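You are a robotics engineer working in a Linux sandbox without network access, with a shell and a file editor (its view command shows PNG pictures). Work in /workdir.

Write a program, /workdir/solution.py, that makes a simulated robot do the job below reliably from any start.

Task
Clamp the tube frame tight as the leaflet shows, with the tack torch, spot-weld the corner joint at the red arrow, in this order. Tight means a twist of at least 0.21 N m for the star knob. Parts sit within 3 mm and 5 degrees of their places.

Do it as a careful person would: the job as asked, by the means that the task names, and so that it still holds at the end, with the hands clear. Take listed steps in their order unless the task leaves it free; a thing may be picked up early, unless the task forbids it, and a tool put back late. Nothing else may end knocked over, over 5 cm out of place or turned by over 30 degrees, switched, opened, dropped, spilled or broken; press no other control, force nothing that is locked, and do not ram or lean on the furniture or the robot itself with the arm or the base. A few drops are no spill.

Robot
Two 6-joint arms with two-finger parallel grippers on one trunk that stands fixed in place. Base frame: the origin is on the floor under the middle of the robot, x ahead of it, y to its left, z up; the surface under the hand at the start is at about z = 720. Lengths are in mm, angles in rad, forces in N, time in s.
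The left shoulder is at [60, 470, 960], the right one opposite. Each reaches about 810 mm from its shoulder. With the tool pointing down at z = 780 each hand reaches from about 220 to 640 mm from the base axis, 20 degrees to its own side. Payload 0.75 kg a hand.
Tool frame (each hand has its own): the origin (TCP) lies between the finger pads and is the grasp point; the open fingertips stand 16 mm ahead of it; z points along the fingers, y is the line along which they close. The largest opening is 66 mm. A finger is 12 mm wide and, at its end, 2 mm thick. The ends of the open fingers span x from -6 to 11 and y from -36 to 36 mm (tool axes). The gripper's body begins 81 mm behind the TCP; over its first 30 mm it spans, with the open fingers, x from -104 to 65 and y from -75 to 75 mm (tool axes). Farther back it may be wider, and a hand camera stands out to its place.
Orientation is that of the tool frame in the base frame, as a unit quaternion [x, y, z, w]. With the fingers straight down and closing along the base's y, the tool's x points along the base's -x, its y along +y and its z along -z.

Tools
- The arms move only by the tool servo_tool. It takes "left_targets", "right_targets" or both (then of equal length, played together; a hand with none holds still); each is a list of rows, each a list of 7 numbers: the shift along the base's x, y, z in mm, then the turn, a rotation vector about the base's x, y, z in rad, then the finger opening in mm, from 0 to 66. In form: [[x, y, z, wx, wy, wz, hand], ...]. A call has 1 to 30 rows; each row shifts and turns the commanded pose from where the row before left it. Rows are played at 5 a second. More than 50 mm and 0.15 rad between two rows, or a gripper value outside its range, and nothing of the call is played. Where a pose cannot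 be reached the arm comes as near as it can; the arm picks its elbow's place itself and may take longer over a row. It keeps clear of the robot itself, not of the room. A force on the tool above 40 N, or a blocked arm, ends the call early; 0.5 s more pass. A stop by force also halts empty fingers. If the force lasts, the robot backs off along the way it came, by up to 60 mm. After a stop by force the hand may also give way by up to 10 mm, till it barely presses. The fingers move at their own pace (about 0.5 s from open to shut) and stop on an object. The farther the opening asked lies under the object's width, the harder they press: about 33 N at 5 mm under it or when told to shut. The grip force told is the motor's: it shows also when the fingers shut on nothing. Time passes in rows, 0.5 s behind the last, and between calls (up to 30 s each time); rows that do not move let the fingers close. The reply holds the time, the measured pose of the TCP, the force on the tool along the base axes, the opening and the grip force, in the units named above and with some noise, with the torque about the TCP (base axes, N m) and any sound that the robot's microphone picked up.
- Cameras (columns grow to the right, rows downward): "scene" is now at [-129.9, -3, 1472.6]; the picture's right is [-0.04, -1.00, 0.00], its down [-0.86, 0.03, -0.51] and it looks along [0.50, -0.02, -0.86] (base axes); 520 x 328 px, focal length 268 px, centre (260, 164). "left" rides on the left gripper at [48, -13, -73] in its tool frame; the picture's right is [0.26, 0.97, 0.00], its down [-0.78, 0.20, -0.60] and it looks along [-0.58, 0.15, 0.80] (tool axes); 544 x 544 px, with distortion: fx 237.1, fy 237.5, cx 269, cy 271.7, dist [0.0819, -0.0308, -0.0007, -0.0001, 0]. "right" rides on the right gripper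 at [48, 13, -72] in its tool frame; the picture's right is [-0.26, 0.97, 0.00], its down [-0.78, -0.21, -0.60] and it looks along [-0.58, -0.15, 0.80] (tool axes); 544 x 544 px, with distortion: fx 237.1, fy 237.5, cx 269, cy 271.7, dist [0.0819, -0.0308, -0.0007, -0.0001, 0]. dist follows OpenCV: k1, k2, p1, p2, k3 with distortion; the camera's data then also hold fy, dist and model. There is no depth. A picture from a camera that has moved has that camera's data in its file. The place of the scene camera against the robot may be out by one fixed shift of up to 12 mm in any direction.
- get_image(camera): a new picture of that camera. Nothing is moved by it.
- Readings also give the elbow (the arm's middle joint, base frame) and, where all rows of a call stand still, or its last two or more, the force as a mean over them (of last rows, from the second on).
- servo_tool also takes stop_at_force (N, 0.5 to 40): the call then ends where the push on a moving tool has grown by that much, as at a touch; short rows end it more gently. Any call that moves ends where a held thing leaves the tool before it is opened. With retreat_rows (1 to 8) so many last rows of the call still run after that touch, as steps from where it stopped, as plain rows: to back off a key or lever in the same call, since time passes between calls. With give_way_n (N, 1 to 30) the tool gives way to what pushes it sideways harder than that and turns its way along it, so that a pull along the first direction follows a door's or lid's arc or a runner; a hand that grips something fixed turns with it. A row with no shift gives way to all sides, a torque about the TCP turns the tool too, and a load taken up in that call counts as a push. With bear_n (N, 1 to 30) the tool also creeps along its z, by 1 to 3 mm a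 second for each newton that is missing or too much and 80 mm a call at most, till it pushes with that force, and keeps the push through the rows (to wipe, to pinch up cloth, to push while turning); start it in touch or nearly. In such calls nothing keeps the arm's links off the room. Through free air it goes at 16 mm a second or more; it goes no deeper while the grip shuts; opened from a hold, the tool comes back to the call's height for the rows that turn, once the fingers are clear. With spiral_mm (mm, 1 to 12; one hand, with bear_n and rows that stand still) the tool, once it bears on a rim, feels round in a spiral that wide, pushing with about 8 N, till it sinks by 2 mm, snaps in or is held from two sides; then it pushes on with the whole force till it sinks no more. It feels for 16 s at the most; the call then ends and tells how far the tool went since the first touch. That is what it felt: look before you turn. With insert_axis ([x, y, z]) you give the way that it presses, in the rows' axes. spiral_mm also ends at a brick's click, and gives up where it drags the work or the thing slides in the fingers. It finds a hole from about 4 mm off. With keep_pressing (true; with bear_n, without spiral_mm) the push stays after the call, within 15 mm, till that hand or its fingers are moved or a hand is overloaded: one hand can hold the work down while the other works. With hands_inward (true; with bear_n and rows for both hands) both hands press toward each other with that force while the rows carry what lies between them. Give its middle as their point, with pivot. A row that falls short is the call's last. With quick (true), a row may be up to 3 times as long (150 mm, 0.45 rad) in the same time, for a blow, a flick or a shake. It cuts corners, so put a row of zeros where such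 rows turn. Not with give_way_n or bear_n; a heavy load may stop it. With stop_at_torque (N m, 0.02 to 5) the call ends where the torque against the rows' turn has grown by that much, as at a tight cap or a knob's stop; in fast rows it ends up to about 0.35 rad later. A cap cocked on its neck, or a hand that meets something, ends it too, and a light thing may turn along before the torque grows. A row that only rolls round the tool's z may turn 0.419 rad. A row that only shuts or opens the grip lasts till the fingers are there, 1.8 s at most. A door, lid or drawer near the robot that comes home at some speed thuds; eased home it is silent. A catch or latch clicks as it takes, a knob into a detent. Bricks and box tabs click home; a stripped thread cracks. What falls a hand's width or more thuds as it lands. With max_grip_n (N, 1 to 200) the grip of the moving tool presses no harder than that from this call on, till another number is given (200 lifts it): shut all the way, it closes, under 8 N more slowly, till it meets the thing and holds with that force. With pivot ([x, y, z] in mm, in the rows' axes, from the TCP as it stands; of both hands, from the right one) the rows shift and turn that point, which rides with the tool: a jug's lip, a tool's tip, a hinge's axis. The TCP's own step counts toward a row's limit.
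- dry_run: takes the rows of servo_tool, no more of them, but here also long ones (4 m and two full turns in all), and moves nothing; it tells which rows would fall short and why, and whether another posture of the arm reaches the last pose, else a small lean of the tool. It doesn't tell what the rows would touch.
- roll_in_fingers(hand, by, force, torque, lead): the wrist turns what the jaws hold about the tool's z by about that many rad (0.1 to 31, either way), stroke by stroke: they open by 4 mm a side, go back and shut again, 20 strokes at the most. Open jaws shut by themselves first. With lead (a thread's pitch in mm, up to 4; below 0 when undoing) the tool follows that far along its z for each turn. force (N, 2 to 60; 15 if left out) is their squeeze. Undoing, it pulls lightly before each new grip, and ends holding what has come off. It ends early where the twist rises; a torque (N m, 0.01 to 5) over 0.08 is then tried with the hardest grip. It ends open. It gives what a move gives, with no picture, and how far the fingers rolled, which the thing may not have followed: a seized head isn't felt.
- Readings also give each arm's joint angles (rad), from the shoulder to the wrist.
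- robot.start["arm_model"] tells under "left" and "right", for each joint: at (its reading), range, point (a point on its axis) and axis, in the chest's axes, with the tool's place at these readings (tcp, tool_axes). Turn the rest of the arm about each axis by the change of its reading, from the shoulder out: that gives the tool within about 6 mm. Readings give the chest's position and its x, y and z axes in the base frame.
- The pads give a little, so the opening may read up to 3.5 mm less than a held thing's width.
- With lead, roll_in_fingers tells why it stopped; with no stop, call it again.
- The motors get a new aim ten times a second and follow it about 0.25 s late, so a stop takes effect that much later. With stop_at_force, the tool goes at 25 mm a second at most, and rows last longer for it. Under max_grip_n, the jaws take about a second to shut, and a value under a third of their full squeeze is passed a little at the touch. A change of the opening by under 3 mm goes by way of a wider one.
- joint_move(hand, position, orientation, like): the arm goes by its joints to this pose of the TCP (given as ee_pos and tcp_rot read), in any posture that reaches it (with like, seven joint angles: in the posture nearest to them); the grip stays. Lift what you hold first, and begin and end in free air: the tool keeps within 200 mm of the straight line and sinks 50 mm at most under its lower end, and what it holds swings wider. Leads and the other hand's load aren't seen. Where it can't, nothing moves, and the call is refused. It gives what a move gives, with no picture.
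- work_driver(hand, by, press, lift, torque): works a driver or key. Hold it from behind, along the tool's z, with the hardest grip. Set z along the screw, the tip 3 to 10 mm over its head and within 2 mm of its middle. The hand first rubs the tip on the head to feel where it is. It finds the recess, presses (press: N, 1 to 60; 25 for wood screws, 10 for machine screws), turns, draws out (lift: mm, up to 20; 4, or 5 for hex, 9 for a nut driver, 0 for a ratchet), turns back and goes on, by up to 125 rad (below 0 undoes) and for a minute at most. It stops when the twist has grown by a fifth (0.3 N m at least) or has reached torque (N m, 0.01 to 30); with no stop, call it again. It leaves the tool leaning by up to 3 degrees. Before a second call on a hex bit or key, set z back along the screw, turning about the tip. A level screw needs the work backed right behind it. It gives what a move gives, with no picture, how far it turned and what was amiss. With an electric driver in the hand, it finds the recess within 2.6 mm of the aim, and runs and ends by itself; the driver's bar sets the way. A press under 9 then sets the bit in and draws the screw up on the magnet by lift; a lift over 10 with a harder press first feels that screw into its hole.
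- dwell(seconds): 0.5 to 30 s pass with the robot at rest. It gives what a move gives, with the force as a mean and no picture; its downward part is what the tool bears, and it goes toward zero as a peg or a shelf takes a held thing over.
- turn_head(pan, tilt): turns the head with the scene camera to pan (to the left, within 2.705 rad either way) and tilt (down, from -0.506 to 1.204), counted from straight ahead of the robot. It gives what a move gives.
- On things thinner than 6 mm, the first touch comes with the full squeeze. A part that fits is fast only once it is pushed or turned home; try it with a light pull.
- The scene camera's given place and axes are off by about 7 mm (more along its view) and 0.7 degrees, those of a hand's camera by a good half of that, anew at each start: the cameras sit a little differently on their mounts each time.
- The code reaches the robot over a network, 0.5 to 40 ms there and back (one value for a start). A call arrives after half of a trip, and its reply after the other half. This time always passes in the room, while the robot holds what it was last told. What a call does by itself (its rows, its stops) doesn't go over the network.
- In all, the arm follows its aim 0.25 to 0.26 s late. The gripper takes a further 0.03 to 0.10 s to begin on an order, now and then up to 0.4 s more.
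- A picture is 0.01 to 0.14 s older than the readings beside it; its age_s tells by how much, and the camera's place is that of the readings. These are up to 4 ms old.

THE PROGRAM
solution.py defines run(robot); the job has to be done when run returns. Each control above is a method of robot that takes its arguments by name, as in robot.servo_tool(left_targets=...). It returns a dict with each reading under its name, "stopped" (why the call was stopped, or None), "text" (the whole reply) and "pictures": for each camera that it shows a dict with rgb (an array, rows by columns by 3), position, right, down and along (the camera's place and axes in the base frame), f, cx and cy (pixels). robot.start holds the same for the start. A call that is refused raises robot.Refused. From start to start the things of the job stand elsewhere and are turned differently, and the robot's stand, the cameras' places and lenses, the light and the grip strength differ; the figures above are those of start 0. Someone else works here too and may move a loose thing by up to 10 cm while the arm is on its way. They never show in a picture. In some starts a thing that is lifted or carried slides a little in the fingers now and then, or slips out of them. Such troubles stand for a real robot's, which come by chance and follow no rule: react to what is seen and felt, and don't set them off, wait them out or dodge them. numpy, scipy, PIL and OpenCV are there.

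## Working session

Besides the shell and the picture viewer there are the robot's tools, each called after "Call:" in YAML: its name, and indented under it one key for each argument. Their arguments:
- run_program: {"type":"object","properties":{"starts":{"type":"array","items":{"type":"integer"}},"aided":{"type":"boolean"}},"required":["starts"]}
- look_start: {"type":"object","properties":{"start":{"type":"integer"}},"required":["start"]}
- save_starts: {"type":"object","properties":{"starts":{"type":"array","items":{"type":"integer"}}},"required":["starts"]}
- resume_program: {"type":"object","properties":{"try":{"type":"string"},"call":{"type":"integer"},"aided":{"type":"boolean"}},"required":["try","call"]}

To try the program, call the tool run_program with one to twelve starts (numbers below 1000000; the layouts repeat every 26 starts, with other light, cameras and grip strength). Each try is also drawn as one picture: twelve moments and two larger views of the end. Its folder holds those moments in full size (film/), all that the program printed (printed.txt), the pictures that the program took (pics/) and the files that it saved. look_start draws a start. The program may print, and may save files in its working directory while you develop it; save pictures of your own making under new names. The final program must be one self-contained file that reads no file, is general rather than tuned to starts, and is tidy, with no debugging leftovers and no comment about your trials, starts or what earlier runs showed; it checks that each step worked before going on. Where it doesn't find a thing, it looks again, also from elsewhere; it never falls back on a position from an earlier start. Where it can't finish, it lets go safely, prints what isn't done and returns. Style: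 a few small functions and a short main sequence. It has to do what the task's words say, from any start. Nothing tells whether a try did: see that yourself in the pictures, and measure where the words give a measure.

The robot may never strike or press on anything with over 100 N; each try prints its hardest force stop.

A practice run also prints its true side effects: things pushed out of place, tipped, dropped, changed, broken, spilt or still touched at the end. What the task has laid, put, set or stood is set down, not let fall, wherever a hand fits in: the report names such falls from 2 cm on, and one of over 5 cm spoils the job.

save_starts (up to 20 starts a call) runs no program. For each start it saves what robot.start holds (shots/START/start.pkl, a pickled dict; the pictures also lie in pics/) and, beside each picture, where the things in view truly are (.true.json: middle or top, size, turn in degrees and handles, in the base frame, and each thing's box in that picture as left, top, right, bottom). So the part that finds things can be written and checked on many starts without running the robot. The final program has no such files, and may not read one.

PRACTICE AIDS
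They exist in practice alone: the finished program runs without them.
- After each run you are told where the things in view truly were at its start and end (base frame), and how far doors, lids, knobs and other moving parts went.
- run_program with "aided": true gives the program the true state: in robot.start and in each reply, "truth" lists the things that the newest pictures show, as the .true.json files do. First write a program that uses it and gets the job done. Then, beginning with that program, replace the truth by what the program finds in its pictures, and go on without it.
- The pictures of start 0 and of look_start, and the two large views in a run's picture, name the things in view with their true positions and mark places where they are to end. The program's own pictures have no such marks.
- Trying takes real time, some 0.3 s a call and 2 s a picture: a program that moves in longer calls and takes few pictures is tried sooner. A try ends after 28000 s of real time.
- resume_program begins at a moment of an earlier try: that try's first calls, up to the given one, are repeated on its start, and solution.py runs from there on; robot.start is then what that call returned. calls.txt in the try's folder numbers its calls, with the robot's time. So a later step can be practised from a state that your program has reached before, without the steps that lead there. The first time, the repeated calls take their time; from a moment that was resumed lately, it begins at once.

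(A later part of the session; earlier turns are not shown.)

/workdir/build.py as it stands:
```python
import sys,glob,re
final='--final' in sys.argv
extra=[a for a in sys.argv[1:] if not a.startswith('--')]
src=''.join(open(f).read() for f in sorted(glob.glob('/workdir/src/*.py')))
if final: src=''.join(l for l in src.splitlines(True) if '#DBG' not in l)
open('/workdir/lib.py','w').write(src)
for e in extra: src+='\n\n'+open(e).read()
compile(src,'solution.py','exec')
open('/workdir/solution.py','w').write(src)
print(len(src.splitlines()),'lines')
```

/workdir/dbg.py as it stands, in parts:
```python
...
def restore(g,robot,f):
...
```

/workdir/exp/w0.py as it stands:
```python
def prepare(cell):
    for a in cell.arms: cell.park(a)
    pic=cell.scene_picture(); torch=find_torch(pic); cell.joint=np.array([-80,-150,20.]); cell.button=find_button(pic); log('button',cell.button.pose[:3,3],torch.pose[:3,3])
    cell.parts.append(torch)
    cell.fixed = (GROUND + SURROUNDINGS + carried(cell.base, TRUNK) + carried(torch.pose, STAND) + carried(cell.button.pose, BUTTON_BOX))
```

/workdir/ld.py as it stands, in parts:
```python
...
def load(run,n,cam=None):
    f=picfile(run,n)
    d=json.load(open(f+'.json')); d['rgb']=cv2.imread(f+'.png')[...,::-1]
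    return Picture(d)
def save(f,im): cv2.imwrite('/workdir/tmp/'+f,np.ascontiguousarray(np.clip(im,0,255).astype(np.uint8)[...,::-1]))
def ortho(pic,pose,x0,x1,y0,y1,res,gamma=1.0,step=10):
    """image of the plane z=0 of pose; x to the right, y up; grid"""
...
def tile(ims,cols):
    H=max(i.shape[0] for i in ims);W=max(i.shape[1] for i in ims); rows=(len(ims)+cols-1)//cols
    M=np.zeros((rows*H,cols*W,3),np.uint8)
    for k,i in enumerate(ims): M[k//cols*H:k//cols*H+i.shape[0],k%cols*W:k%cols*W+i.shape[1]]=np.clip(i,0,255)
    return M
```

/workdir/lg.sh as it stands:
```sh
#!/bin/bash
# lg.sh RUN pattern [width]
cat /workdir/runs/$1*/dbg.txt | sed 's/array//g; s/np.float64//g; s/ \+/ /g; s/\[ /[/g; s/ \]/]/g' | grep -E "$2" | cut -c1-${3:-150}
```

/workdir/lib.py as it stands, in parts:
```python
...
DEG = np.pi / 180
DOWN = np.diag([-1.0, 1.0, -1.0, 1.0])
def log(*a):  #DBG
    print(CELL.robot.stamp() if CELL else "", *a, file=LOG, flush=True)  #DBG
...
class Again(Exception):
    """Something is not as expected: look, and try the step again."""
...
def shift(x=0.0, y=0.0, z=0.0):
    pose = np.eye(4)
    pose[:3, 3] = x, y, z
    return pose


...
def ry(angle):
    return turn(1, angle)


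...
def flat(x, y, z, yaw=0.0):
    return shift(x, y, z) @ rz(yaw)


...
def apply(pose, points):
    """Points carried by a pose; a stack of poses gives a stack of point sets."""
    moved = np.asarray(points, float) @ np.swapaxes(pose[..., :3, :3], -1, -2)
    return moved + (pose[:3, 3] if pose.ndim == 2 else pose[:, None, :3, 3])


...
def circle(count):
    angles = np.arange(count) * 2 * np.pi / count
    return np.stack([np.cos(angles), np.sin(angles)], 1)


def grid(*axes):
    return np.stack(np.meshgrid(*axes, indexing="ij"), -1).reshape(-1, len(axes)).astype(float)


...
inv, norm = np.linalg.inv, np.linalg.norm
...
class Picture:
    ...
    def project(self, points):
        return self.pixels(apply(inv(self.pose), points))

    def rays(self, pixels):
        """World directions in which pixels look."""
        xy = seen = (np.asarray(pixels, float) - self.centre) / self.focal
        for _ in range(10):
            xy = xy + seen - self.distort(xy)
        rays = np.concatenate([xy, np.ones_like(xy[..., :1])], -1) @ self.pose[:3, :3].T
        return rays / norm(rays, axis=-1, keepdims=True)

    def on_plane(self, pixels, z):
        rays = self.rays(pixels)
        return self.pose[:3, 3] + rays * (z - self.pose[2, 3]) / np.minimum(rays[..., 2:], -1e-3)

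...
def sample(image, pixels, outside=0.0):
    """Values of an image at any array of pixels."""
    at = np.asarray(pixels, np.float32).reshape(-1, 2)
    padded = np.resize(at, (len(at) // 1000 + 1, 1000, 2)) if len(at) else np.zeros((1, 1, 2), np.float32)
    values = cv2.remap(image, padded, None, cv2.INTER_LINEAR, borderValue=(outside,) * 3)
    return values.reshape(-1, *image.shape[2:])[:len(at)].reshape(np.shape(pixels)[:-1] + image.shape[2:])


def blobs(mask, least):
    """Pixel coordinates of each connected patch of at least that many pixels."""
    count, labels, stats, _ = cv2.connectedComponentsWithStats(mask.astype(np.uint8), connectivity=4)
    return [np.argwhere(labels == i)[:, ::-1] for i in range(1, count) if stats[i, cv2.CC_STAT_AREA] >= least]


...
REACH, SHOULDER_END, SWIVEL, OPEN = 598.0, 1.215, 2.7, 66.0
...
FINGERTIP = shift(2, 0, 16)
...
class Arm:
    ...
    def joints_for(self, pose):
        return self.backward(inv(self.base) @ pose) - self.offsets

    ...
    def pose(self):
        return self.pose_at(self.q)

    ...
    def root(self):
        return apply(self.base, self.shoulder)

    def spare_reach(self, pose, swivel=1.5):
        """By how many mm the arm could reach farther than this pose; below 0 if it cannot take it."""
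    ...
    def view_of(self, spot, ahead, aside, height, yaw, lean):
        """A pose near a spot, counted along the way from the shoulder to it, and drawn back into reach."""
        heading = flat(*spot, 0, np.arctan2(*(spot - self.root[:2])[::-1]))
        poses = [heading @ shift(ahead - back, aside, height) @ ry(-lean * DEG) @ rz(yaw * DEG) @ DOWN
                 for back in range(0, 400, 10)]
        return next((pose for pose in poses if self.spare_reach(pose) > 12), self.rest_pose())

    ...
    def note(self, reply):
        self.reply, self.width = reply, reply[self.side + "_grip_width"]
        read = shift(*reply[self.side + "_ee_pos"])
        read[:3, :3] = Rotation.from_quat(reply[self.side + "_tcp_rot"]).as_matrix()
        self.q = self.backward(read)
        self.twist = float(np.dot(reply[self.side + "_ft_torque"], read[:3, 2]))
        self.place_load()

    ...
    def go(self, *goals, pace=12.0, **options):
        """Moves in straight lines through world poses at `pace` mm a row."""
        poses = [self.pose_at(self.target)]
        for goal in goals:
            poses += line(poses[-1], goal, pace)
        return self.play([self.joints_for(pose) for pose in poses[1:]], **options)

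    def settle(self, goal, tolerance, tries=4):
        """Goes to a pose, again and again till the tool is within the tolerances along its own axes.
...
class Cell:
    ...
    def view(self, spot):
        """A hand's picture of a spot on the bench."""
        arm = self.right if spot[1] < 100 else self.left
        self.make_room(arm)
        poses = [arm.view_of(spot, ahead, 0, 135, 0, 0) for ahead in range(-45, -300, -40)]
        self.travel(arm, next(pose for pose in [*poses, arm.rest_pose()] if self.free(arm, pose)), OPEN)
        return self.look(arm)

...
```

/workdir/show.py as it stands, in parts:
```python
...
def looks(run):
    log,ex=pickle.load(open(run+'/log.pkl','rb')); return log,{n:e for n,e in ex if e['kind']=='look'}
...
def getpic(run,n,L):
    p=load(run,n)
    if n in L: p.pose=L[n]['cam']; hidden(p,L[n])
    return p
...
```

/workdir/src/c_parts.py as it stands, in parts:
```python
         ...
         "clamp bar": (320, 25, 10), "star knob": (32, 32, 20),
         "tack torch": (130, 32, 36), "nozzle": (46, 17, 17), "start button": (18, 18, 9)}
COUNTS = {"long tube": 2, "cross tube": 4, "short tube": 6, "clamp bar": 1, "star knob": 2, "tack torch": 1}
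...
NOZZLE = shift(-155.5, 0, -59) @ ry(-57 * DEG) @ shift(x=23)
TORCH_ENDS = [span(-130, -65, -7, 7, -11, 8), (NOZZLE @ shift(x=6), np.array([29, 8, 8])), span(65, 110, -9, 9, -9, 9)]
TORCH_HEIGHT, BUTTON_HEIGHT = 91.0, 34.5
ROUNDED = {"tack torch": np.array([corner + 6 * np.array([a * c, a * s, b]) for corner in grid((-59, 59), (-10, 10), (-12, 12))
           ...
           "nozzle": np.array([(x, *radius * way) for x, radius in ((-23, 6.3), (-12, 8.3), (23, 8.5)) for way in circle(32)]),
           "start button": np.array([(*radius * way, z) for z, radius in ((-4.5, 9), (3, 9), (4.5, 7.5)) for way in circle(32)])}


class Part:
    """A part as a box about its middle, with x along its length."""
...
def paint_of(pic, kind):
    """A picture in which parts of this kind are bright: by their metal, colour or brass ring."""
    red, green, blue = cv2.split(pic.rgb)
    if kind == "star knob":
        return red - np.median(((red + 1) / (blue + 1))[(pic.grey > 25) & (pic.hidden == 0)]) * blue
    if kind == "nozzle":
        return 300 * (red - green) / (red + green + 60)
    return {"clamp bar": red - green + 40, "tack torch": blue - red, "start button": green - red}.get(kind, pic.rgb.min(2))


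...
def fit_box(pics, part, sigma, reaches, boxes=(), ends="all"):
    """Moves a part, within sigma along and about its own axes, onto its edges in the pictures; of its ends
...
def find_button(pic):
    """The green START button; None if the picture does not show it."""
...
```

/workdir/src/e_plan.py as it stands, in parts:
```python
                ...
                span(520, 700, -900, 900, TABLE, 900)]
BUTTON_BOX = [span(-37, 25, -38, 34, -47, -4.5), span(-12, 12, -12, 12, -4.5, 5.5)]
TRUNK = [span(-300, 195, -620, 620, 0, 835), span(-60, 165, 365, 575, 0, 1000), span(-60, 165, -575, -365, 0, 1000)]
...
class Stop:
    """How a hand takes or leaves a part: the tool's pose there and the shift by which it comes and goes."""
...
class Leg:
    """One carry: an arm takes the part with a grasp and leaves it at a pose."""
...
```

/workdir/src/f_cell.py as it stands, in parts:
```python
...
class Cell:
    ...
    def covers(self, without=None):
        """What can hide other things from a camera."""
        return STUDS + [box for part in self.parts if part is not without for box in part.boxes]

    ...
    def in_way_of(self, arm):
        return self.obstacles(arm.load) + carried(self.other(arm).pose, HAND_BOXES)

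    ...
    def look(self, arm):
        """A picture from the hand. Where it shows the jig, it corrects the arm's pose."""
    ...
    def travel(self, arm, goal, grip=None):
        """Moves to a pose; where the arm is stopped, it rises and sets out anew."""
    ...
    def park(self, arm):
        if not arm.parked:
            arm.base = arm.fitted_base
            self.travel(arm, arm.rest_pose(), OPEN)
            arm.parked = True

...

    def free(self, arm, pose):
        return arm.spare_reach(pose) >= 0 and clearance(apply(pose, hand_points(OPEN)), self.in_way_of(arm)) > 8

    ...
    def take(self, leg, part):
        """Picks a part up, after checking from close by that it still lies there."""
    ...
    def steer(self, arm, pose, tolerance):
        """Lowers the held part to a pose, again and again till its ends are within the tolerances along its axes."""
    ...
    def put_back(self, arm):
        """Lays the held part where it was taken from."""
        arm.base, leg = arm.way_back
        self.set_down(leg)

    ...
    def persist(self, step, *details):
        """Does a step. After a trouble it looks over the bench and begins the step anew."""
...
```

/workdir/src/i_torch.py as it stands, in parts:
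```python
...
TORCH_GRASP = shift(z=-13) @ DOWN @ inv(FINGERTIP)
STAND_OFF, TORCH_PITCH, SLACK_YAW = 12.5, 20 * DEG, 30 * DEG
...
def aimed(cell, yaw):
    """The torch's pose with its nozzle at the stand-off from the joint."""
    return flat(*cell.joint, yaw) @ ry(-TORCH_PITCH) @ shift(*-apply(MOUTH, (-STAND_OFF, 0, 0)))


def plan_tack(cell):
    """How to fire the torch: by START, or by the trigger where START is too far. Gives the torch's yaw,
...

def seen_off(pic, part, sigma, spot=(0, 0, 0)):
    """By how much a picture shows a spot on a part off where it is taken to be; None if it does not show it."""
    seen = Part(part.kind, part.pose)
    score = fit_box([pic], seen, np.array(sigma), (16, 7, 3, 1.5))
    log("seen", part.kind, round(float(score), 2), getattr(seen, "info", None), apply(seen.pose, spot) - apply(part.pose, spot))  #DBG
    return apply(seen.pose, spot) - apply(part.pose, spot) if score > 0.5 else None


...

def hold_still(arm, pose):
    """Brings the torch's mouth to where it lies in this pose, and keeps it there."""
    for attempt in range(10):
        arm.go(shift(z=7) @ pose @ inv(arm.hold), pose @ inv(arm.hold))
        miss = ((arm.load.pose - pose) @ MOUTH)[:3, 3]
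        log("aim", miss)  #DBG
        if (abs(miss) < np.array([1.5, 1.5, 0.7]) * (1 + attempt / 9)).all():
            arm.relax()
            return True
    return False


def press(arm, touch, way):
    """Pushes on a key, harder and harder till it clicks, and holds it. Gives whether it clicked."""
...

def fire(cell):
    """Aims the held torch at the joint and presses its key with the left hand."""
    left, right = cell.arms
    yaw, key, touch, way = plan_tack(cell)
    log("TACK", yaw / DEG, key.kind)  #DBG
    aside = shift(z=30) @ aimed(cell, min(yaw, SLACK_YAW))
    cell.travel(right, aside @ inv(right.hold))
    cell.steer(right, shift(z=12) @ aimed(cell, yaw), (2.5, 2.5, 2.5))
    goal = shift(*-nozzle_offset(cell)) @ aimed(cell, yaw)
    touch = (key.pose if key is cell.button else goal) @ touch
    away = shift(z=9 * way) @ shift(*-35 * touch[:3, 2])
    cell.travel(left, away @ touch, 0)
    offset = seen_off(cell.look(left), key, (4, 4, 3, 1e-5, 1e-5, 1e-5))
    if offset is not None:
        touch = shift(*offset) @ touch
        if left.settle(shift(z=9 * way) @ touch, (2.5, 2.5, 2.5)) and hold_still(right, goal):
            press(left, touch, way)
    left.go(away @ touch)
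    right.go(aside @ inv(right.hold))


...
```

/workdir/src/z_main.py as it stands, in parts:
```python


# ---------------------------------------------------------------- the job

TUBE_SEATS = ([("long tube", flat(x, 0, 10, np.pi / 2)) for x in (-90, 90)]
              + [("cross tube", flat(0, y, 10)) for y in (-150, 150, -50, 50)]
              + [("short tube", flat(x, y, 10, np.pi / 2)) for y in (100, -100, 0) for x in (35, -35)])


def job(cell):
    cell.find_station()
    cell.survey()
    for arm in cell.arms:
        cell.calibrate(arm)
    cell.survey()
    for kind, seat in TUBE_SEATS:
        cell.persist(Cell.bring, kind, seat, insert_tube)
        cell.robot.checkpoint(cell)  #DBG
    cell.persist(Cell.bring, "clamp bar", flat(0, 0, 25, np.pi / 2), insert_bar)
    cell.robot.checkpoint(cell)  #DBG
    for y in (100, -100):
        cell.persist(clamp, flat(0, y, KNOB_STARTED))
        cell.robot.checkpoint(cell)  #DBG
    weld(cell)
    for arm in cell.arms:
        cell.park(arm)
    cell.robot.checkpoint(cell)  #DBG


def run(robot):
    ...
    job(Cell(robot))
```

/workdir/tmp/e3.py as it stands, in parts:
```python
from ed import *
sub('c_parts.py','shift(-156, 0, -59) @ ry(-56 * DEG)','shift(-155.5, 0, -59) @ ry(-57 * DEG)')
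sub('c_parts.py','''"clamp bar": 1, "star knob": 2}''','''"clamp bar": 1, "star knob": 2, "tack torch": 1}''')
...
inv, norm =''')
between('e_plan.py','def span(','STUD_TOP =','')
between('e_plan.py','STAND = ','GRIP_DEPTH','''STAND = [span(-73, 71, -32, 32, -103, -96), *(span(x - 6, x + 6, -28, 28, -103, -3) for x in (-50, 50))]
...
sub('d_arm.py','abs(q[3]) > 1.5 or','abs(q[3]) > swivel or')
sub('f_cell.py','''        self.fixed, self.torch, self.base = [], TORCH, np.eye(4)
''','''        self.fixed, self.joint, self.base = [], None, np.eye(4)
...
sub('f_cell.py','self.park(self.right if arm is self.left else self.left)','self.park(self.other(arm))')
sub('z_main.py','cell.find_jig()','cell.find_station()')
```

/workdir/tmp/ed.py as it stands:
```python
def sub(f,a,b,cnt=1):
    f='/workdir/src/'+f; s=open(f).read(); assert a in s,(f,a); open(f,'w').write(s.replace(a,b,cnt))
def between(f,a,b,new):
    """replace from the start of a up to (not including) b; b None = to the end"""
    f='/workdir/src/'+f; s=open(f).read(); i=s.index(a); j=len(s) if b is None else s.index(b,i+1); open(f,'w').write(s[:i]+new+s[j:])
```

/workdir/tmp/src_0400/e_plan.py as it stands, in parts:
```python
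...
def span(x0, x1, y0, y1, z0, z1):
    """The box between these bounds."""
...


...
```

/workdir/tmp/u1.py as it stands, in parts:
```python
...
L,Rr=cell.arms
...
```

```bash
cd /workdir; cat > tmp/u4.py <<'E'
import sys; sys.path.insert(0,'/workdir')
from show import *
import lib,dbg
st=pickle.load(open('/workdir/shots/0/start.pkl','rb'))
class R: start=st
cell=dbg.restore(vars(lib),R,'/workdir/runs/024_start0/state_831.pkl')
run='/workdir/runs/025_start0'; log,L=looks(run); ps=[getpic(run,n,L) for n in (33,35,37)]
for l in log[32:48]:
    r=l[3]
    if 'left_ee_pos' in r:
        a=cell.left; a.note(r); print(l[0],l[1],apply(a.pose,(8,0,16)),apply(a.pose,(2,0,16)),'click' in r['text'])
print([ (n,L[n]['info'],apply(L[n]['tool'],(8,0,16))) for n in (31,33,35,37)])
run='/workdir/runs/030_start0'; log,L=looks(run); ps.append(getpic(run,20,L))
s=load(run,1); s.pose=cell.base@s.read; ps.append(s)
for p in ps:
    red, green, blue = cv2.split(p.rgb)
    for patch in blobs(green > 1.15 * np.maximum(red, blue) + 8, 5):
        c=p.on_plane(patch,34.5).mean(0)
        if norm(c-[185,70,34.5])<40:
            d=p.rays(patch); m=d.mean(0); m/=norm(m); side=np.cross(m,[0,0,1]); side/=norm(side)
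            print(p.pose[:3,3],len(patch),[ (p.on_plane(patch,z).mean(0), round(np.ptp(d@side)*norm(p.on_plane(patch,z).mean(0)-p.pose[:3,3]),1)) for z in (32,35,38,41)])
E
python3 tmp/u4.py
```

```text
34 servo_tool [181.42  77.86  51.72] [184.48  75.51  56.31] False
36 servo_tool [181.64  74.46  42.77] [184.66  72.1   47.38] False
38 servo_tool [182.22  73.64  40.76] [185.23  71.28  45.38] False
39 servo_tool [182.73  72.98  40.66] [185.72  70.64  45.3 ] False
40 servo_tool [182.73  72.69  38.56] [185.72  70.35  43.2 ] True
41 servo_tool [183.1   72.22  38.28] [186.08  69.89  42.94] False
42 servo_tool [183.42  72.25  37.59] [186.38  69.92  42.25] False
43 servo_tool [183.83  71.82  37.59] [186.78  69.5   42.27] False
44 servo_tool [183.93  71.48  36.96] [186.87  69.18  41.66] False
45 dwell [184.04  71.39  36.96] [186.98  69.09  41.66] False
46 servo_tool [178.17  72.01  53.06] [181.19  69.61  57.65] False
47 servo_tool [-125.23  -65.8   201.63] [-123.03  -70.53  204.61] False
48 servo_tool [-124.07  -63.78   41.76] [-121.91  -68.51   44.75] False
[(31, (63, 40, np.float64(0.59), 0.09), array([-123.25,  -59.86,   42.31])), (33, None, array([148.65,  98.75,  91.1 ])), (35, None, array([180.7 ,  77.64,  50.71])), (37, None, array([181.37,  74.56,  41.87]))]
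[ 63.62 147.47 119.82] 1607 [(array([187.34,  68.75,  32.  ]), np.float64(27.7)), (array([183.12,  71.44,  35.  ]), np.float64(26.8)), (array([178.89,  74.13,  38.  ]), np.float64(25.8)), (array([174.66,  76.82,  41.  ]), np.float64(24.9))]
[ 95.03 125.2   79.44] 2569 [(array([187.54,  68.34,  32.  ]), np.float64(27.9)), (array([181.69,  71.94,  35.  ]), np.float64(26.2)), (array([175.84,  75.53,  38.  ]), np.float64(24.4)), (array([169.99,  79.13,  41.  ]), np.float64(22.6))]
[ 95.89 122.74  70.18] 2352 [(array([187.92,  68.25,  32.  ]), np.float64(27.6)), (array([180.69,  72.53,  35.  ]), np.float64(25.5)), (array([173.45,  76.81,  38.  ]), np.float64(23.3)), (array([166.22,  81.09,  41.  ]), np.float64(21.1))]
[ 77.36 133.75  95.24] 1889 [(array([190.43,  67.24,  32.  ]), np.float64(28.6)), (array([185.07,  70.39,  35.  ]), np.float64(27.2)), (array([179.7 ,  73.55,  38.  ]), np.float64(25.9)), (array([174.34,  76.7 ,  41.  ]), np.float64(24.5))]
[-603.03   62.33  739.64] 33 [(array([192.27,  69.78,  32.  ]), np.float64(19.3)), (array([188.89,  69.74,  35.  ]), np.float64(19.2)), (array([185.52,  69.71,  38.  ]), np.float64(19.1)), (array([182.15,  69.68,  41.  ]), np.float64(19.0))]
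```

```bash
cd /workdir/tmp; python3 - <<'E'
from ed import *
sub('c_parts.py','"start button": (18, 18, 9)','"start button": (26, 26, 16)')
sub('c_parts.py','91.0, 34.5','91.0, 33.0')
sub('c_parts.py',''',
           "start button": np.array([(*radius * way, z) for z, radius in ((-4.5, 9), (3, 9), (4.5, 7.5)) for way in circle(32)])}''','}')
sub('c_parts.py',''', "start button": green - red}''','}')
sub('c_parts.py','for patch in blobs(green > 1.15 * np.maximum(red, blue) + 8, 5):','for patch in sorted(blobs(green > 1.15 * np.maximum(red, blue) + 8, 5), key=len, reverse=True):')
sub('e_plan.py','BUTTON_BOX = [span(-37, 25, -38, 34, -47, -4.5), span(-12, 12, -12, 12, -4.5, 5.5)]','BUTTON_BOX = [span(-42, 22, -38, 34, -45, -3), span(-18, 12, -14, 14, -3, 7)]')
between('i_torch.py','def seen_off','def hold_still','''def seen_off(pic, part, sigma, boxes=(), ends="all"):
    """The shift that takes a part to where a picture shows it; None if it does not show it."""
    seen = Part(part.kind, part.pose)
    score = fit_box([pic], seen, np.r_[sigma, [1e-5] * 3], (16, 7, 3, 1.5), boxes, ends)
    log("seen", part.kind, round(float(score), 2), getattr(seen, "info", None), (seen.pose - part.pose)[:3, 3])  #DBG
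    return (seen.pose - part.pose)[:3, 3] if score > 0.5 else None


def joint_views(cell, arm):
    """Pictures of the joint from a hand, each from elsewhere."""
    for aside, height, yaw, lean in ((0, 70, 0, 30), (40, 90, -15, 20), (-40, 110, 10, 10)):
        poses = [arm.view_of(cell.joint[:2], ahead, aside, height, yaw, lean) for ahead in range(-60, -300, -20)]
        for pose in [pose for pose in poses if cell.free(arm, pose, 25)][:1]:
            cell.travel(arm, pose, OPEN)
            yield cell.look(arm)


def nozzle_offset(cell):
    """By how much the nozzle, measured against the tube under it, lies off where the right arm takes it to be."""
    nozzle = Part("nozzle", cell.right.load.pose @ NOZZLE)
    tube = min(cell.parts, key=lambda part: norm(part.pose[:3, 3] - cell.joint * [0, 1, 0.5]))
    for pic in joint_views(cell, cell.left):
        offset = seen_off(pic, nozzle, (5, 2, 3))
        level = seen_off(pic, tube, (0.1, 0.3, 2), cell.covers(tube), "none")
        if offset is not None and level is not None:
            return offset - level
    raise Again("the nozzle is not to be seen")


def has_bead(pic, joint):
    """Whether a shiny bead shows on the joint; bare tubes look the same all along their seam."""
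    patch = sample(pic.grey, pic.project(grid(range(-9, 10), range(-5, 6), [-0.5]) + joint)).reshape(19, -1)
    log("bead", np.std(patch - np.median(patch, 1, keepdims=True)) / patch.mean())  #DBG
    return np.std(patch - np.median(patch, 1, keepdims=True)) > 0.035 * patch.mean()


''')
between('i_torch.py','def fire(cell)',None,'''def key_offset(pic, key):
    """By how much START or the torch's handle lies off where it is taken to be; None if it does not show."""
    if key.kind == "tack torch":
        return seen_off(pic, key, (4, 3, 4))
    seen = find_button(pic)
    log("button", seen and (seen.pose - key.pose)[:3, 3])  #DBG
    return seen and (seen.pose - key.pose)[:3, 3]


def fire(cell):
    """Aims the held torch at the joint and presses its key with the left hand."""
    left, right = cell.arms
    yaw, key, touch, way = plan_tack(cell)
    log("TACK", yaw / DEG, key.kind)  #DBG
    above = shift(z=30) @ aimed(cell, min(yaw, SLACK_YAW))
    cell.travel(right, above @ inv(right.hold))
    cell.steer(right, shift(z=12) @ aimed(cell, yaw), (2.5, 2.5, 2.5))
    goal = shift(*-nozzle_offset(cell)) @ aimed(cell, yaw)
    touch = (key.pose if key is cell.button else goal) @ touch
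    away = shift(z=9 * way) @ shift(*-35 * touch[:3, 2])
    cell.travel(left, away @ touch, 0)
    offset = key_offset(cell.look(left), key)
    if offset is not None:
        touch = shift(*offset) @ touch
        if left.settle(shift(z=9 * way) @ touch, (2.5, 2.5, 2.5)) and hold_still(right, goal):
            press(left, touch, way)
    left.go(away @ touch)
    right.go(above @ inv(right.hold))
    cell.park(left)


def weld(cell):
    """Takes the torch, tacks the joint, puts the torch back in its stand and looks for the bead."""
    torch = next(part for part in cell.parts if part.kind == "tack torch")
    cell.right.base = cell.right.fitted_base
    stop = Stop(0, torch.pose @ TORCH_GRASP, np.array([0, 0, 45.0]), 50)
    cell.take(Leg(cell.right, TORCH_GRASP, stop, None, 0), torch)
    fire(cell)
    cell.put_back(cell.right)
    if not any([has_bead(pic, cell.joint) for pic in joint_views(cell, cell.right)]):
        raise Again("no bead shows on the joint")
''')
sub('f_cell.py','def free(self, arm, pose):','def free(self, arm, pose, margin=8):')
sub('f_cell.py','self.in_way_of(arm)) > 8','self.in_way_of(arm)) > margin')
sub('z_main.py','    weld(cell)\n','    cell.persist(weld)\n')
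E
cd ..; cat > exp/w1.py <<'E'
RESUME='/workdir/runs/024_start0/state_831.pkl'
def resumed(cell):
    prepare(cell); [has_bead(pic, cell.joint) for pic in joint_views(cell, cell.right)]; weld(cell); log(cell.robot.torch()); cell.park(cell.right)
E
python3 build.py exp/w0.py exp/w1.py
```

```text
1660 lines
```

Call:
resume_program:
  try: "024_start0"
  call: 831
  aided: true

```text
start 0: the program ran to its end; ended at 1475 s after 42 calls; force stops 0; side effects: none; picture: runs/031_start0/film.png
truly, at the start (base frame, mm): long tube middle [479.0, 152.0, 730.0], turned 0.0 degrees; long tube middle [469.0, 204.0, 730.0], turned 4.0 degrees; cross tube middle [406.0, 263.0, 730.0], turned 4.0 degrees; cross tube middle [585.0, 275.0, 730.0], turned 0.0 degrees; cross tube middle [447.0, 366.0, 730.0], turned 3.0 degrees; cross tube middle [662.0, 390.0, 730.0], turned 83.0 degrees; short tube middle [334.0, -269.0, 730.0], turned 1.0 degrees; short tube middle [342.0, -353.0, 730.0], turned 107.0 degrees; short tube middle [473.0, -289.0, 730.0], turned 14.0 degrees; short tube middle [440.0, -355.0, 730.0], turned 2.0 degrees; short tube middle [663.0, -250.0, 730.0], turned 25.0 degrees; short tube middle [603.0, -348.0, 730.0], turned -128.0 degrees; clamp bar middle [435.0, 453.0, 725.0], turned 15.0 degrees; star knob middle [410.0, -424.0, 730.0], turned -166.0 degrees; star knob middle [384.0, -504.0, 730.0], turned 120.0 degrees; tack torch middle [497.0, -480.0, 800.0], turned 180.0 degrees
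truly, at the end (base frame, mm): long tube middle [375.0, -60.0, 742.0], turned 90.0 degrees; long tube middle [555.0, -60.0, 742.0], turned -90.0 degrees; cross tube middle [464.0, -210.0, 742.0], turned -180.0 degrees; cross tube middle [465.0, 90.0, 742.0], turned 0.0 degrees; cross tube middle [465.0, -110.0, 742.0], turned -180.0 degrees; cross tube middle [466.0, -10.0, 742.0], turned 0.0 degrees; short tube middle [430.0, 41.0, 742.0], turned 90.0 degrees; short tube middle [430.0, -59.0, 742.0], turned 90.0 degrees; short tube middle [500.0, 41.0, 742.0], turned -90.0 degrees; short tube middle [430.0, -161.0, 742.0], turned 90.0 degrees; short tube middle [500.0, -161.0, 742.0], turned 90.0 degrees; short tube middle [500.0, -61.0, 742.0], turned -90.0 degrees; clamp bar middle [465.0, -59.0, 757.0], turned 90.0 degrees; star knob middle [465.0, 40.0, 772.0], turned -118.0 degrees; star knob middle [465.0, -160.0, 772.0], turned 129.0 degrees; tack torch middle [501.0, -481.0, 800.0], turned 180.0 degrees
solution.py:1545: RuntimeWarning: invalid value encountered in scalar divide
  log("bead", np.std(patch - np.median(patch, 1, keepdims=True)) / patch.mean())  #DBG
ne 1660, in resumed
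    prepare(cell); [has_bead(pic, cell.joint) for pic in joint_views(cell, cell.right)]; weld(cell); log(cell.robot.torch()); cell.park(cell.right)
                                                                                         ~~~~^^^^^^
  File "solution.py", line 1616, in weld
    raise Again("no bead shows on the joint")
<run_path>.Again: no bead shows on the joint

real 50 s
```

```bash
cd /workdir; ./lg.sh 031 . 260
```

```text
[1 1409s] button [191.14 69.77 33.] [61.8 -420.11 91.]
[3 1410s] bead nan
[5 1414s] bead 0.010387994
[7 1417s] bead 0.010475104
[11 1421s] refind tack torch 0.74 (255, 244, 99, 52) [-2.9 -0.19 -0.35 0. -0.93 0.68] T-err [26.89 -0.27 22.65] yaw 0.2 tilt 0/0.9
[13 1423s] refind tack torch 0.7 (124, 123, 36, 18) [-0.82 0.23 0. 0. -0. -0.02] T-err [26.07 -0.04 22.64] yaw 0.1 tilt 0/0.9
[16 1427s] gripped 31.5 [-0.36 -0.65 -1.44] 32.9
[18 1429s] watch 0.87 (95, 83, 25, 19) [-0.74 0.85 0.44 0.04 0.23 0.09] T-err [25.83 0.56 21.62] yaw 0.4 tilt 1/0.1
[18 1429s] TACK 26.0 tack torch
[21 1434s] watch 0.9 (77, 76, 25, 16) [0.08 -0.01 0.37 0.01 0.06 0.] T-err [14.75 6.73 28.9] yaw 0.6 tilt 19/20.0
[21 1434s] steer [-1.49 -0.65 0.64 -1.49 -1.41 0.64]
[23 1440s] seen nozzle 1.0 (45, 45, 10, 10) [0.01 0.04 0.83]
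[23 1440s] seen cross tube 0.74 (53, 39, 0, 0) [0. 0.01 -0.59]
[25 1445s] seen tack torch 0.49 (57, 28, 39, 36) [-0.93 -1.33 -1.43]
[27 1448s] tight travel -2.2962309747590837 6.697016293691686
[31 1458s] watch 0.95 (76, 74, 25, 17) [0.02 -0.01 0.4 0.01 -0.07 0.01] T-err [24.82 0.52 22.89] yaw 0.1 tilt 1/1.5
[31 1458s] steer [3.96 -2.52 2.08 3.95 -2.56 3.3]
[32 1460s] steer [0.36 -0.52 -0.89 0.36 -0.33 -0.28]
[38 1468s] bead nan
[40 1472s] bead 0.009881813
[42 1475s] bead 0.008700328
Traceback (most recent call last):
 File "/workdir/dbg.py", line 59, in run
 g['CELL']=cell=restore(g,robot,g['RESUME']); g['resumed'](cell)
 ~~~~~~~~~~~~^^^^^^
 File "solution.py", line 1660, in resumed
 prepare(cell); [has_bead(pic, cell.joint) for pic in joint_views(cell, cell.right)]; weld(cell); log(cell.robot.torch()); cell.park(cell.right)
 ~~~~^^^^^^
 File "solution.py", line 1616, in weld
 raise Again("no bead shows on the joint")
<run_path>.Again: no bead shows on the joint
```

```bash
cd /workdir; python3 show.py -1,3 31 23 25 3 5 7
```

```text
(no output)
```

View /workdir/tmp/a.png

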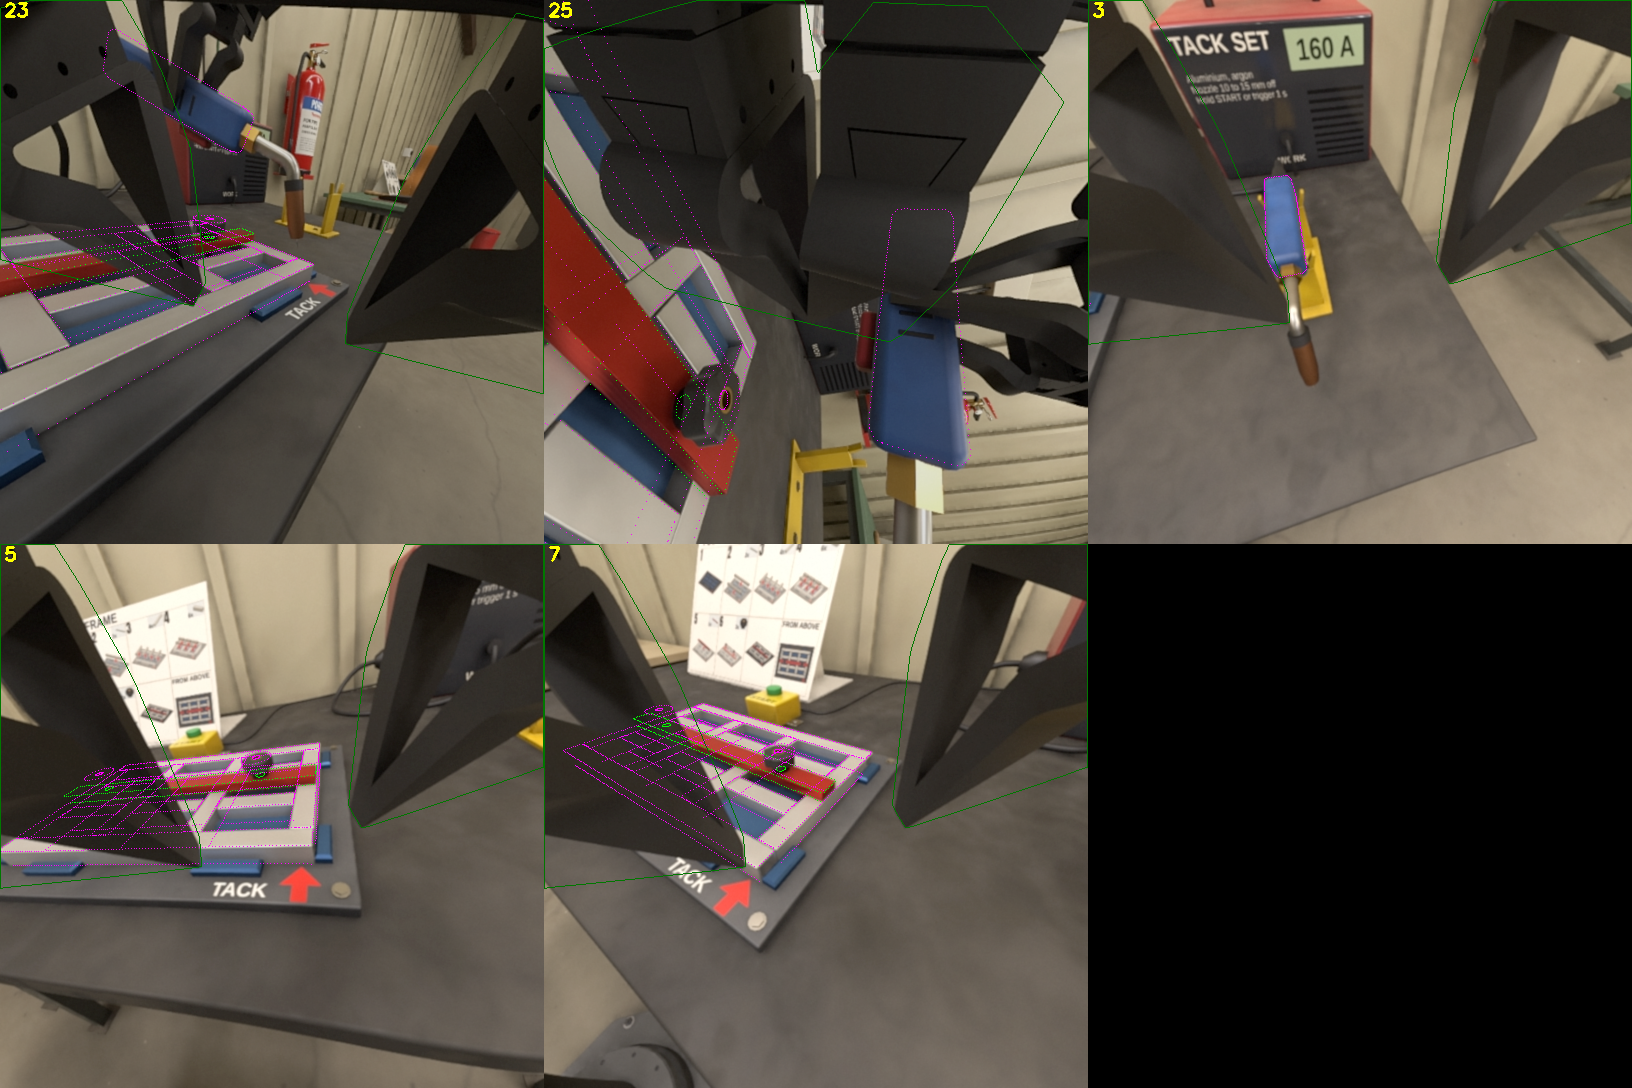

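```bash
cd /workdir/tmp; cat > u5.py <<'E'
from u1 import *
for J in [(515,-110),(465,-110),(515,-60),(515,-10),(465,-60),(465,-10),(465,40),(415,-10),(415,40)]:
    for a in cell.arms: a.base=shift(-J[0],-J[1],-732)
    B=shift(189,70,33); heading=np.arctan2(*(B[:2,3]-L.root[:2])[::-1]); o=[]
    for lean in range(20,66,5):
        touch = flat(0, 0, 8, heading) @shift(-4)@ ry(-lean * DEG) @ DOWN @ inv(FINGERTIP) @ shift(x=-6)
        o.append(round(min(L.spare_reach(B@shift(z=z)@touch) for z in (-4,10))))
    print(J,round(norm(B[:2,3]-L.root[:2])),o,'R',[round(Rr.spare_reach(shift(z=z)@aimed(0,20,0)@G)) for z in (0,30)],Rr.joints_for(aimed(0,20,0)@G),'stand',[round(Rr.spare_reach(shift(60,-420,91+z)@G)) for z in (0,45)])
E
python3 u5.py
```

```text
(515, -110) 821 [-1, -1, -1, -1, -1, -1, -1, -1, -1, -1] R [103, 96] [ 0.45  0.56  1.42 -0.2   0.85  0.56] stand [73, 66]
(465, -110) 783 [-1, -1, -1, -1, -1, -1, -1, -1, -72, -1] R [146, 138] [ 0.5   0.42  1.65 -0.24  0.77  0.64] stand [123, 114]
(515, -60) 791 [-1, -1, -1, -1, -1, -1, -1, -1, -1, -1] R [80, 73] [ 0.54  0.63  1.28 -0.22  0.93  0.64] stand [77, 69]
(515, -10) 763 [-1, -1, -1, -1, -1, -1, -50, -17, -1, -1] R [53, 46] [ 0.62  0.74  1.1  -0.23  1.03  0.71] stand [75, 68]
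(465, -60) 751 [-1, -1, -1, -1, -1, -41, -2, -1, -1, -1] R [121, 113] [ 0.59  0.5   1.52 -0.26  0.84  0.74] stand [126, 118]
(465, -10) 722 [-1, -1, -1, -20, 12, 26, -1, -1, -1, -1] R [92, 85] [ 0.68  0.59  1.36 -0.27  0.93  0.81] stand [125, 116]
(465, 40) 695 [-1, -1, 8, 25, 40, 53, -1, -1, -1, -1] R [60, 53] [ 0.75  0.71  1.15 -0.27  1.04  0.86] stand [118, 110]
(415, -10) 681 [-1, 4, 22, 38, 53, -1, -1, -1, -1, -1] R [129, 121] [ 0.74  0.47  1.57 -0.31  0.86  0.92] stand [174, 165]
(415, 40) 652 [15, 33, 50, 67, 82, -1, -1, -1, -1, -1] R [95, 87] [ 0.82  0.58  1.38 -0.31  0.96  0.97] stand [166, 157]
```

```bash
cd /workdir/tmp; python3 - <<'E'
from ed import *
sub('i_torch.py','if score > 0.5 else None','if score > 0.35 else None')
sub('i_torch.py','''def joint_views(cell, arm):
    """Pictures of the joint from a hand, each from elsewhere."""''','''def joint_views(cell, arm):
    """Pictures of the joint from a hand, each from elsewhere."""''')
sub('i_torch.py','''for pic in joint_views(cell, cell.right)]):''','''for pic in [cell.view(cell.joint[:2]), *joint_views(cell, cell.left)]]):''')
E
cd ..; cat > exp/w1.py <<'E'
RESUME='/workdir/runs/024_start0/state_831.pkl'
def resumed(cell):
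    prepare(cell); weld(cell); log(cell.robot.torch()); cell.park(cell.right)
E
sed -i 's/    if not any(\[has_bead(pic, cell.joint) for pic in \[cell.view(cell.joint\[:2\]), \*joint_views(cell, cell.left)\]\]):/    has_bead(cell.view(cell.joint[:2]), cell.joint); cell.park(cell.right)\n    if not any([has_bead(pic, cell.joint) for pic in joint_views(cell, cell.left)]):/' src/i_torch.py; tail -5 src/i_torch.py
python3 build.py exp/w0.py exp/w1.py
```

```text
    fire(cell)
    cell.put_back(cell.right)
    has_bead(cell.view(cell.joint[:2]), cell.joint); cell.park(cell.right)
    if not any([has_bead(pic, cell.joint) for pic in joint_views(cell, cell.left)]):
        raise Again("no bead shows on the joint")
1661 lines
```

Call:
resume_program:
  try: "024_start0"
  call: 831
  aided: true

```text
start 0: the program ran to its end; ended at 1489 s after 53 calls; force stops 0; side effects: none; picture: runs/032_start0/film.png
truly, at the start (base frame, mm): long tube middle [479.0, 152.0, 730.0], turned 0.0 degrees; long tube middle [469.0, 204.0, 730.0], turned 4.0 degrees; cross tube middle [406.0, 263.0, 730.0], turned 4.0 degrees; cross tube middle [585.0, 275.0, 730.0], turned 0.0 degrees; cross tube middle [447.0, 366.0, 730.0], turned 3.0 degrees; cross tube middle [662.0, 390.0, 730.0], turned 83.0 degrees; short tube middle [334.0, -269.0, 730.0], turned 1.0 degrees; short tube middle [342.0, -353.0, 730.0], turned 107.0 degrees; short tube middle [473.0, -289.0, 730.0], turned 14.0 degrees; short tube middle [440.0, -355.0, 730.0], turned 2.0 degrees; short tube middle [663.0, -250.0, 730.0], turned 25.0 degrees; short tube middle [603.0, -348.0, 730.0], turned -128.0 degrees; clamp bar middle [435.0, 453.0, 725.0], turned 15.0 degrees; star knob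 middle [410.0, -424.0, 730.0], turned -166.0 degrees; star knob middle [384.0, -504.0, 730.0], turned 120.0 degrees; tack torch middle [497.0, -480.0, 800.0], turned 180.0 degrees
truly, at the end (base frame, mm): long tube middle [375.0, -60.0, 742.0], turned 90.0 degrees; long tube middle [555.0, -60.0, 742.0], turned -90.0 degrees; cross tube middle [464.0, -210.0, 742.0], turned -180.0 degrees; cross tube middle [465.0, 90.0, 742.0], turned 0.0 degrees; cross tube middle [465.0, -110.0, 742.0], turned -180.0 degrees; cross tube middle [466.0, -10.0, 742.0], turned 0.0 degrees; short tube middle [430.0, 41.0, 742.0], turned 90.0 degrees; short tube middle [430.0, -59.0, 742.0], turned 90.0 degrees; short tube middle [500.0, 41.0, 742.0], turned -90.0 degrees; short tube middle [430.0, -161.0, 742.0], turned 90.0 degrees; short tube middle [500.0, -161.0, 742.0], turned 90.0 degrees; short tube middle [500.0, -61.0, 742.0], turned -90.0 degrees; clamp bar middle [465.0, -59.0, 757.0], turned 90.0 degrees; star knob middle [465.0, -160.0, 772.0], turned 129.0 degrees; tack torch middle [500.0, -479.0, 800.0], turned 180.0 degrees; frame jig middle [465.0, -60.0, 746.0], turned -90.0 degrees
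R.backward(_read(s.log[-1][3],'right')); out=[(R.pose_at(q)@R.hold@g['MOUTH'])[:3,3]] if R.load else []
                                    ~~~~~^^^^^^^^^^^^^^^^^^^^^^
  File "/workdir/dbg.py", line 83, in _read
    P=np.eye(4); P[:3,3]=rep[side+'_ee_pos']; P[:3,:3]=Rotation.from_quat(rep[side+'_tcp_rot']).as_matrix(); return P
                         ~~~^^^^^^^^^^^^^^^^
KeyError: 'right_ee_pos'

real 58 s
```

```bash
cd /workdir; ./lg.sh 032 . 260
```

```text
[1 1409s] button [191.14 69.77 33.] [61.8 -420.11 91.]
[5 1413s] refind tack torch 0.71 (271, 258, 99, 50) [-2.89 -0.32 -0.52 0. -0.68 0.63] T-err [26.9 -0.4 22.48] yaw 0.1 tilt 0/0.7
[7 1415s] refind tack torch 0.66 (124, 123, 36, 17) [-0.98 0.24 0. 0. -0. 0.04] T-err [25.92 -0.16 22.47] yaw 0.2 tilt 0/0.7
[10 1419s] gripped 31.5 [0.35 -0.13 1.88] 32.2
[12 1421s] watch 0.85 (93, 79, 24, 19) [-0.55 0.83 0.43 0.04 0.04 0.09] T-err [25.27 0.43 21.59] yaw 0.0 tilt 1/0.1
[12 1421s] TACK 26.0 tack torch
[15 1425s] watch 0.88 (79, 77, 24, 15) [0.15 -0.01 0.36 0.01 0. 0.] T-err [15.04 6.51 29.67] yaw 0.6 tilt 19/19.7
[15 1425s] steer [-1.45 0.04 -0.35 -1.46 -0.85 -1.08]
[17 1431s] seen nozzle 1.0 (44, 44, 10, 10) [-0.1 0.06 0.04]
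[17 1431s] seen cross tube 0.74 (53, 39, 0, 0) [0. 0.01 -0.71]
[19 1437s] seen tack torch 0.71 (52, 37, 40, 34) [-0.46 -2.42 -1.56]
[22 1440s] aim [-0.68 -1.23 -0.11]
[24 1443s] push -5 [-1.67 -0.23 -3.11] 0 [([-78.89, -150.71, 30.54]), (-154.0, 19, ([37., -95., 140.]))]
[25 1443s] push -10 [-1.85 -0.34 -2.27] 0 [([-78.69, -150.81, 30.63]), (-154.0, 19, ([37., -95., 140.]))]
[26 1444s] push -15 [-1.72 -0.64 -1.72] 0 [([-78.49, -151.01, 30.83]), (-154.0, 19, ([37., -95., 140.]))]
[27 1445s] push -20 [-1.84 -0.44 0.] 0 [([-78.1 , -150.69, 30.68]), (-154.0, 19, ([38., -95., 140.]))]
[28 1446s] push -25 [-1.66 -0.86 0.7] 0 [([-77.99, -150.89, 31.28]), (-154.0, 19, ([38., -95., 141.]))]
[29 1446s] push -30 [-1.49 -0.67 1.38] 0 [([-77.29, -150.83, 31.73]), (-154.0, 19, ([38., -95., 141.]))]
[30 1447s] push -35 [-1.15 -0.48 2.58] 0 [([-77.02, -150.46, 32.78]), (-154.0, 19, ([38., -95., 142.]))]
[31 1448s] push -40 [-0.63 -0.6 4.18] 0 [([-76.45, -150.37, 33.74]), (-154.0, 19, ([39., -95., 144.]))]
[35 1453s] tight travel -2.482368458186606 0.9264224071699516
[39 1464s] watch 0.99 (78, 78, 24, 17) [0.07 -0.01 0.43 0.01 -0.11 0.01] T-err [25.49 0.15 22.67] yaw 0.3 tilt 0/1.3
[39 1464s] steer [2.79 -3.91 3.01 2.79 -3.62 4.34]
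[40 1465s] steer [1.41 0.01 0.82 1.41 0.19 1.44]
[46 1474s] bead 0.11679616
[49 1484s] bead 0.15496041
[51 1486s] bead 0.14646305
[53 1489s] bead 0.1448421
Traceback (most recent call last):
 File "/workdir/dbg.py", line 59, in run
 g['CELL']=cell=restore(g,robot,g['RESUME']); g['resumed'](cell)
 ~~~~~~~~~~~~^^^^^^
 File "solution.py", line 1661, in resumed
 prepare(cell); weld(cell); log(cell.robot.torch()); cell.park(cell.right)
 ~~~~~~~~~~~~~~~~^^
 File "/workdir/dbg.py", line 79, in _torch
 R=g['CELL'].right; q=R.backward(_read(s.log[-1][3],'right')); out=[(R.pose_at(q)@R.hold@g['MOUTH'])[:3,3]] if R.load else []
 ~~~~~^^^^^^^^^^^^^^^^^^^^^^
 File "/workdir/dbg.py", line 83, in _read
 P=np.eye(4); P[:3,3]=rep[side+'_ee_pos']; P[:3,:3]=Rotation.from_quat(rep[side+'_tcp_rot']).as_matrix(); return P
 ~~~^^^^^^^^^^^^^^^^
KeyError: 'right_ee_pos'
```

```bash
cd /workdir; python3 - <<'E'
import sys; sys.path.insert(0,'/workdir')
from show import *
run='/workdir/runs/032_start0'; log,L=looks(run)
for l in log[22:36]:
    print(l[0],l[1],[x for x in l[3]['text'].split('\n') if not x.startswith(('left','right','chest','head','stops'))], l[3].get('left_ft_force'), l[3].get('right_ft_force'),l[3].get('left_joint angles'))
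ims=[]
for n in (46,49,53):
    p=getpic(run,n,L); ims.append(p.rgb[::-1,::-1])
for n in (46,49,53):
    p=getpic(run,n,L); ims.append(ortho(p,shift(-80,-150,19.5),-25,25,-25,25,.1))
save('a.png',tile(ims,3))
E
```

```text
23 servo_tool ['t: 1441.2'] [-10.9, 16.1, 6.2] [0.8, 0.2, -6.2] [0.895, 1.124, 0.0, 1.014, 2.637, 0.393, -1.415]
24 servo_tool ['t: 1442.6'] [11.1, -16.3, -12.9] [0.1, 0.4, -4.8] [0.895, 1.11, 0.0, 1.021, 2.621, 0.4, -1.396]
25 servo_tool ['t: 1443.3'] [7.8, -9.2, -11.1] [1.2, 0.6, -3.6] [0.895, 1.108, 0.0, 1.023, 2.63, 0.398, -1.405]
26 servo_tool ['t: 1444.0'] [9.7, -13.8, -12.6] [0.0, -0.3, -3.3] [0.897, 1.107, 0.0, 1.023, 2.637, 0.398, -1.408]
27 servo_tool ['t: 1444.8'] [3.7, -5.6, -12.0] [-0.6, -0.8, -4.2] [0.894, 1.105, 0.0, 1.023, 2.62, 0.407, -1.393]
28 servo_tool ['t: 1445.6'] [4.5, -3.9, -12.8] [-0.8, -0.6, -3.5] [0.895, 1.105, 0.0, 1.023, 2.632, 0.405, -1.4]
29 servo_tool ['t: 1446.3'] [6.4, -8.1, -14.4] [-0.6, 0.0, -2.0] [0.894, 1.105, 0.0, 1.023, 2.628, 0.407, -1.396]
30 servo_tool ['t: 1447.0'] [2.0, -3.1, -15.8] [0.2, -0.3, -0.2] [0.894, 1.105, 0.0, 1.023, 2.628, 0.412, -1.393]
31 servo_tool ['t: 1447.7'] [5.9, -6.1, -16.4] [-0.6, -1.3, 1.0] [0.892, 1.103, 0.0, 1.023, 2.63, 0.419, -1.393]
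32 dwell ['t: 1448.7'] [6.5, -7.4, -16.4] [-1.1, -0.6, 0.5] [0.892, 1.103, 0.0, 1.023, 2.632, 0.421, -1.393]
33 servo_tool ['t: 1449.8'] [-9.4, 14.6, 7.9] [-0.3, 0.3, -3.0] [0.897, 1.126, 0.0, 1.016, 2.651, 0.408, -1.424]
34 servo_tool ['t: 1451.4'] [10.9, -14.9, -9.0] [-0.9, -0.7, -3.5] [0.883, 1.002, 0.0, 1.26, 2.726, 0.524, -1.522]
35 servo_tool ['t: 1452.9'] [9.3, -14.1, -8.4] [0.7, 0.0, -12.0] [0.881, 1.0, 0.0, 1.26, 2.726, 0.524, -1.522]
36 servo_tool ['t: 1458.6'] [11.9, 2.1, -0.2] [3.0, 1.7, -10.0] [-0.22, -0.091, 0.0, 2.051, 0.049, 1.108, -0.178]
```

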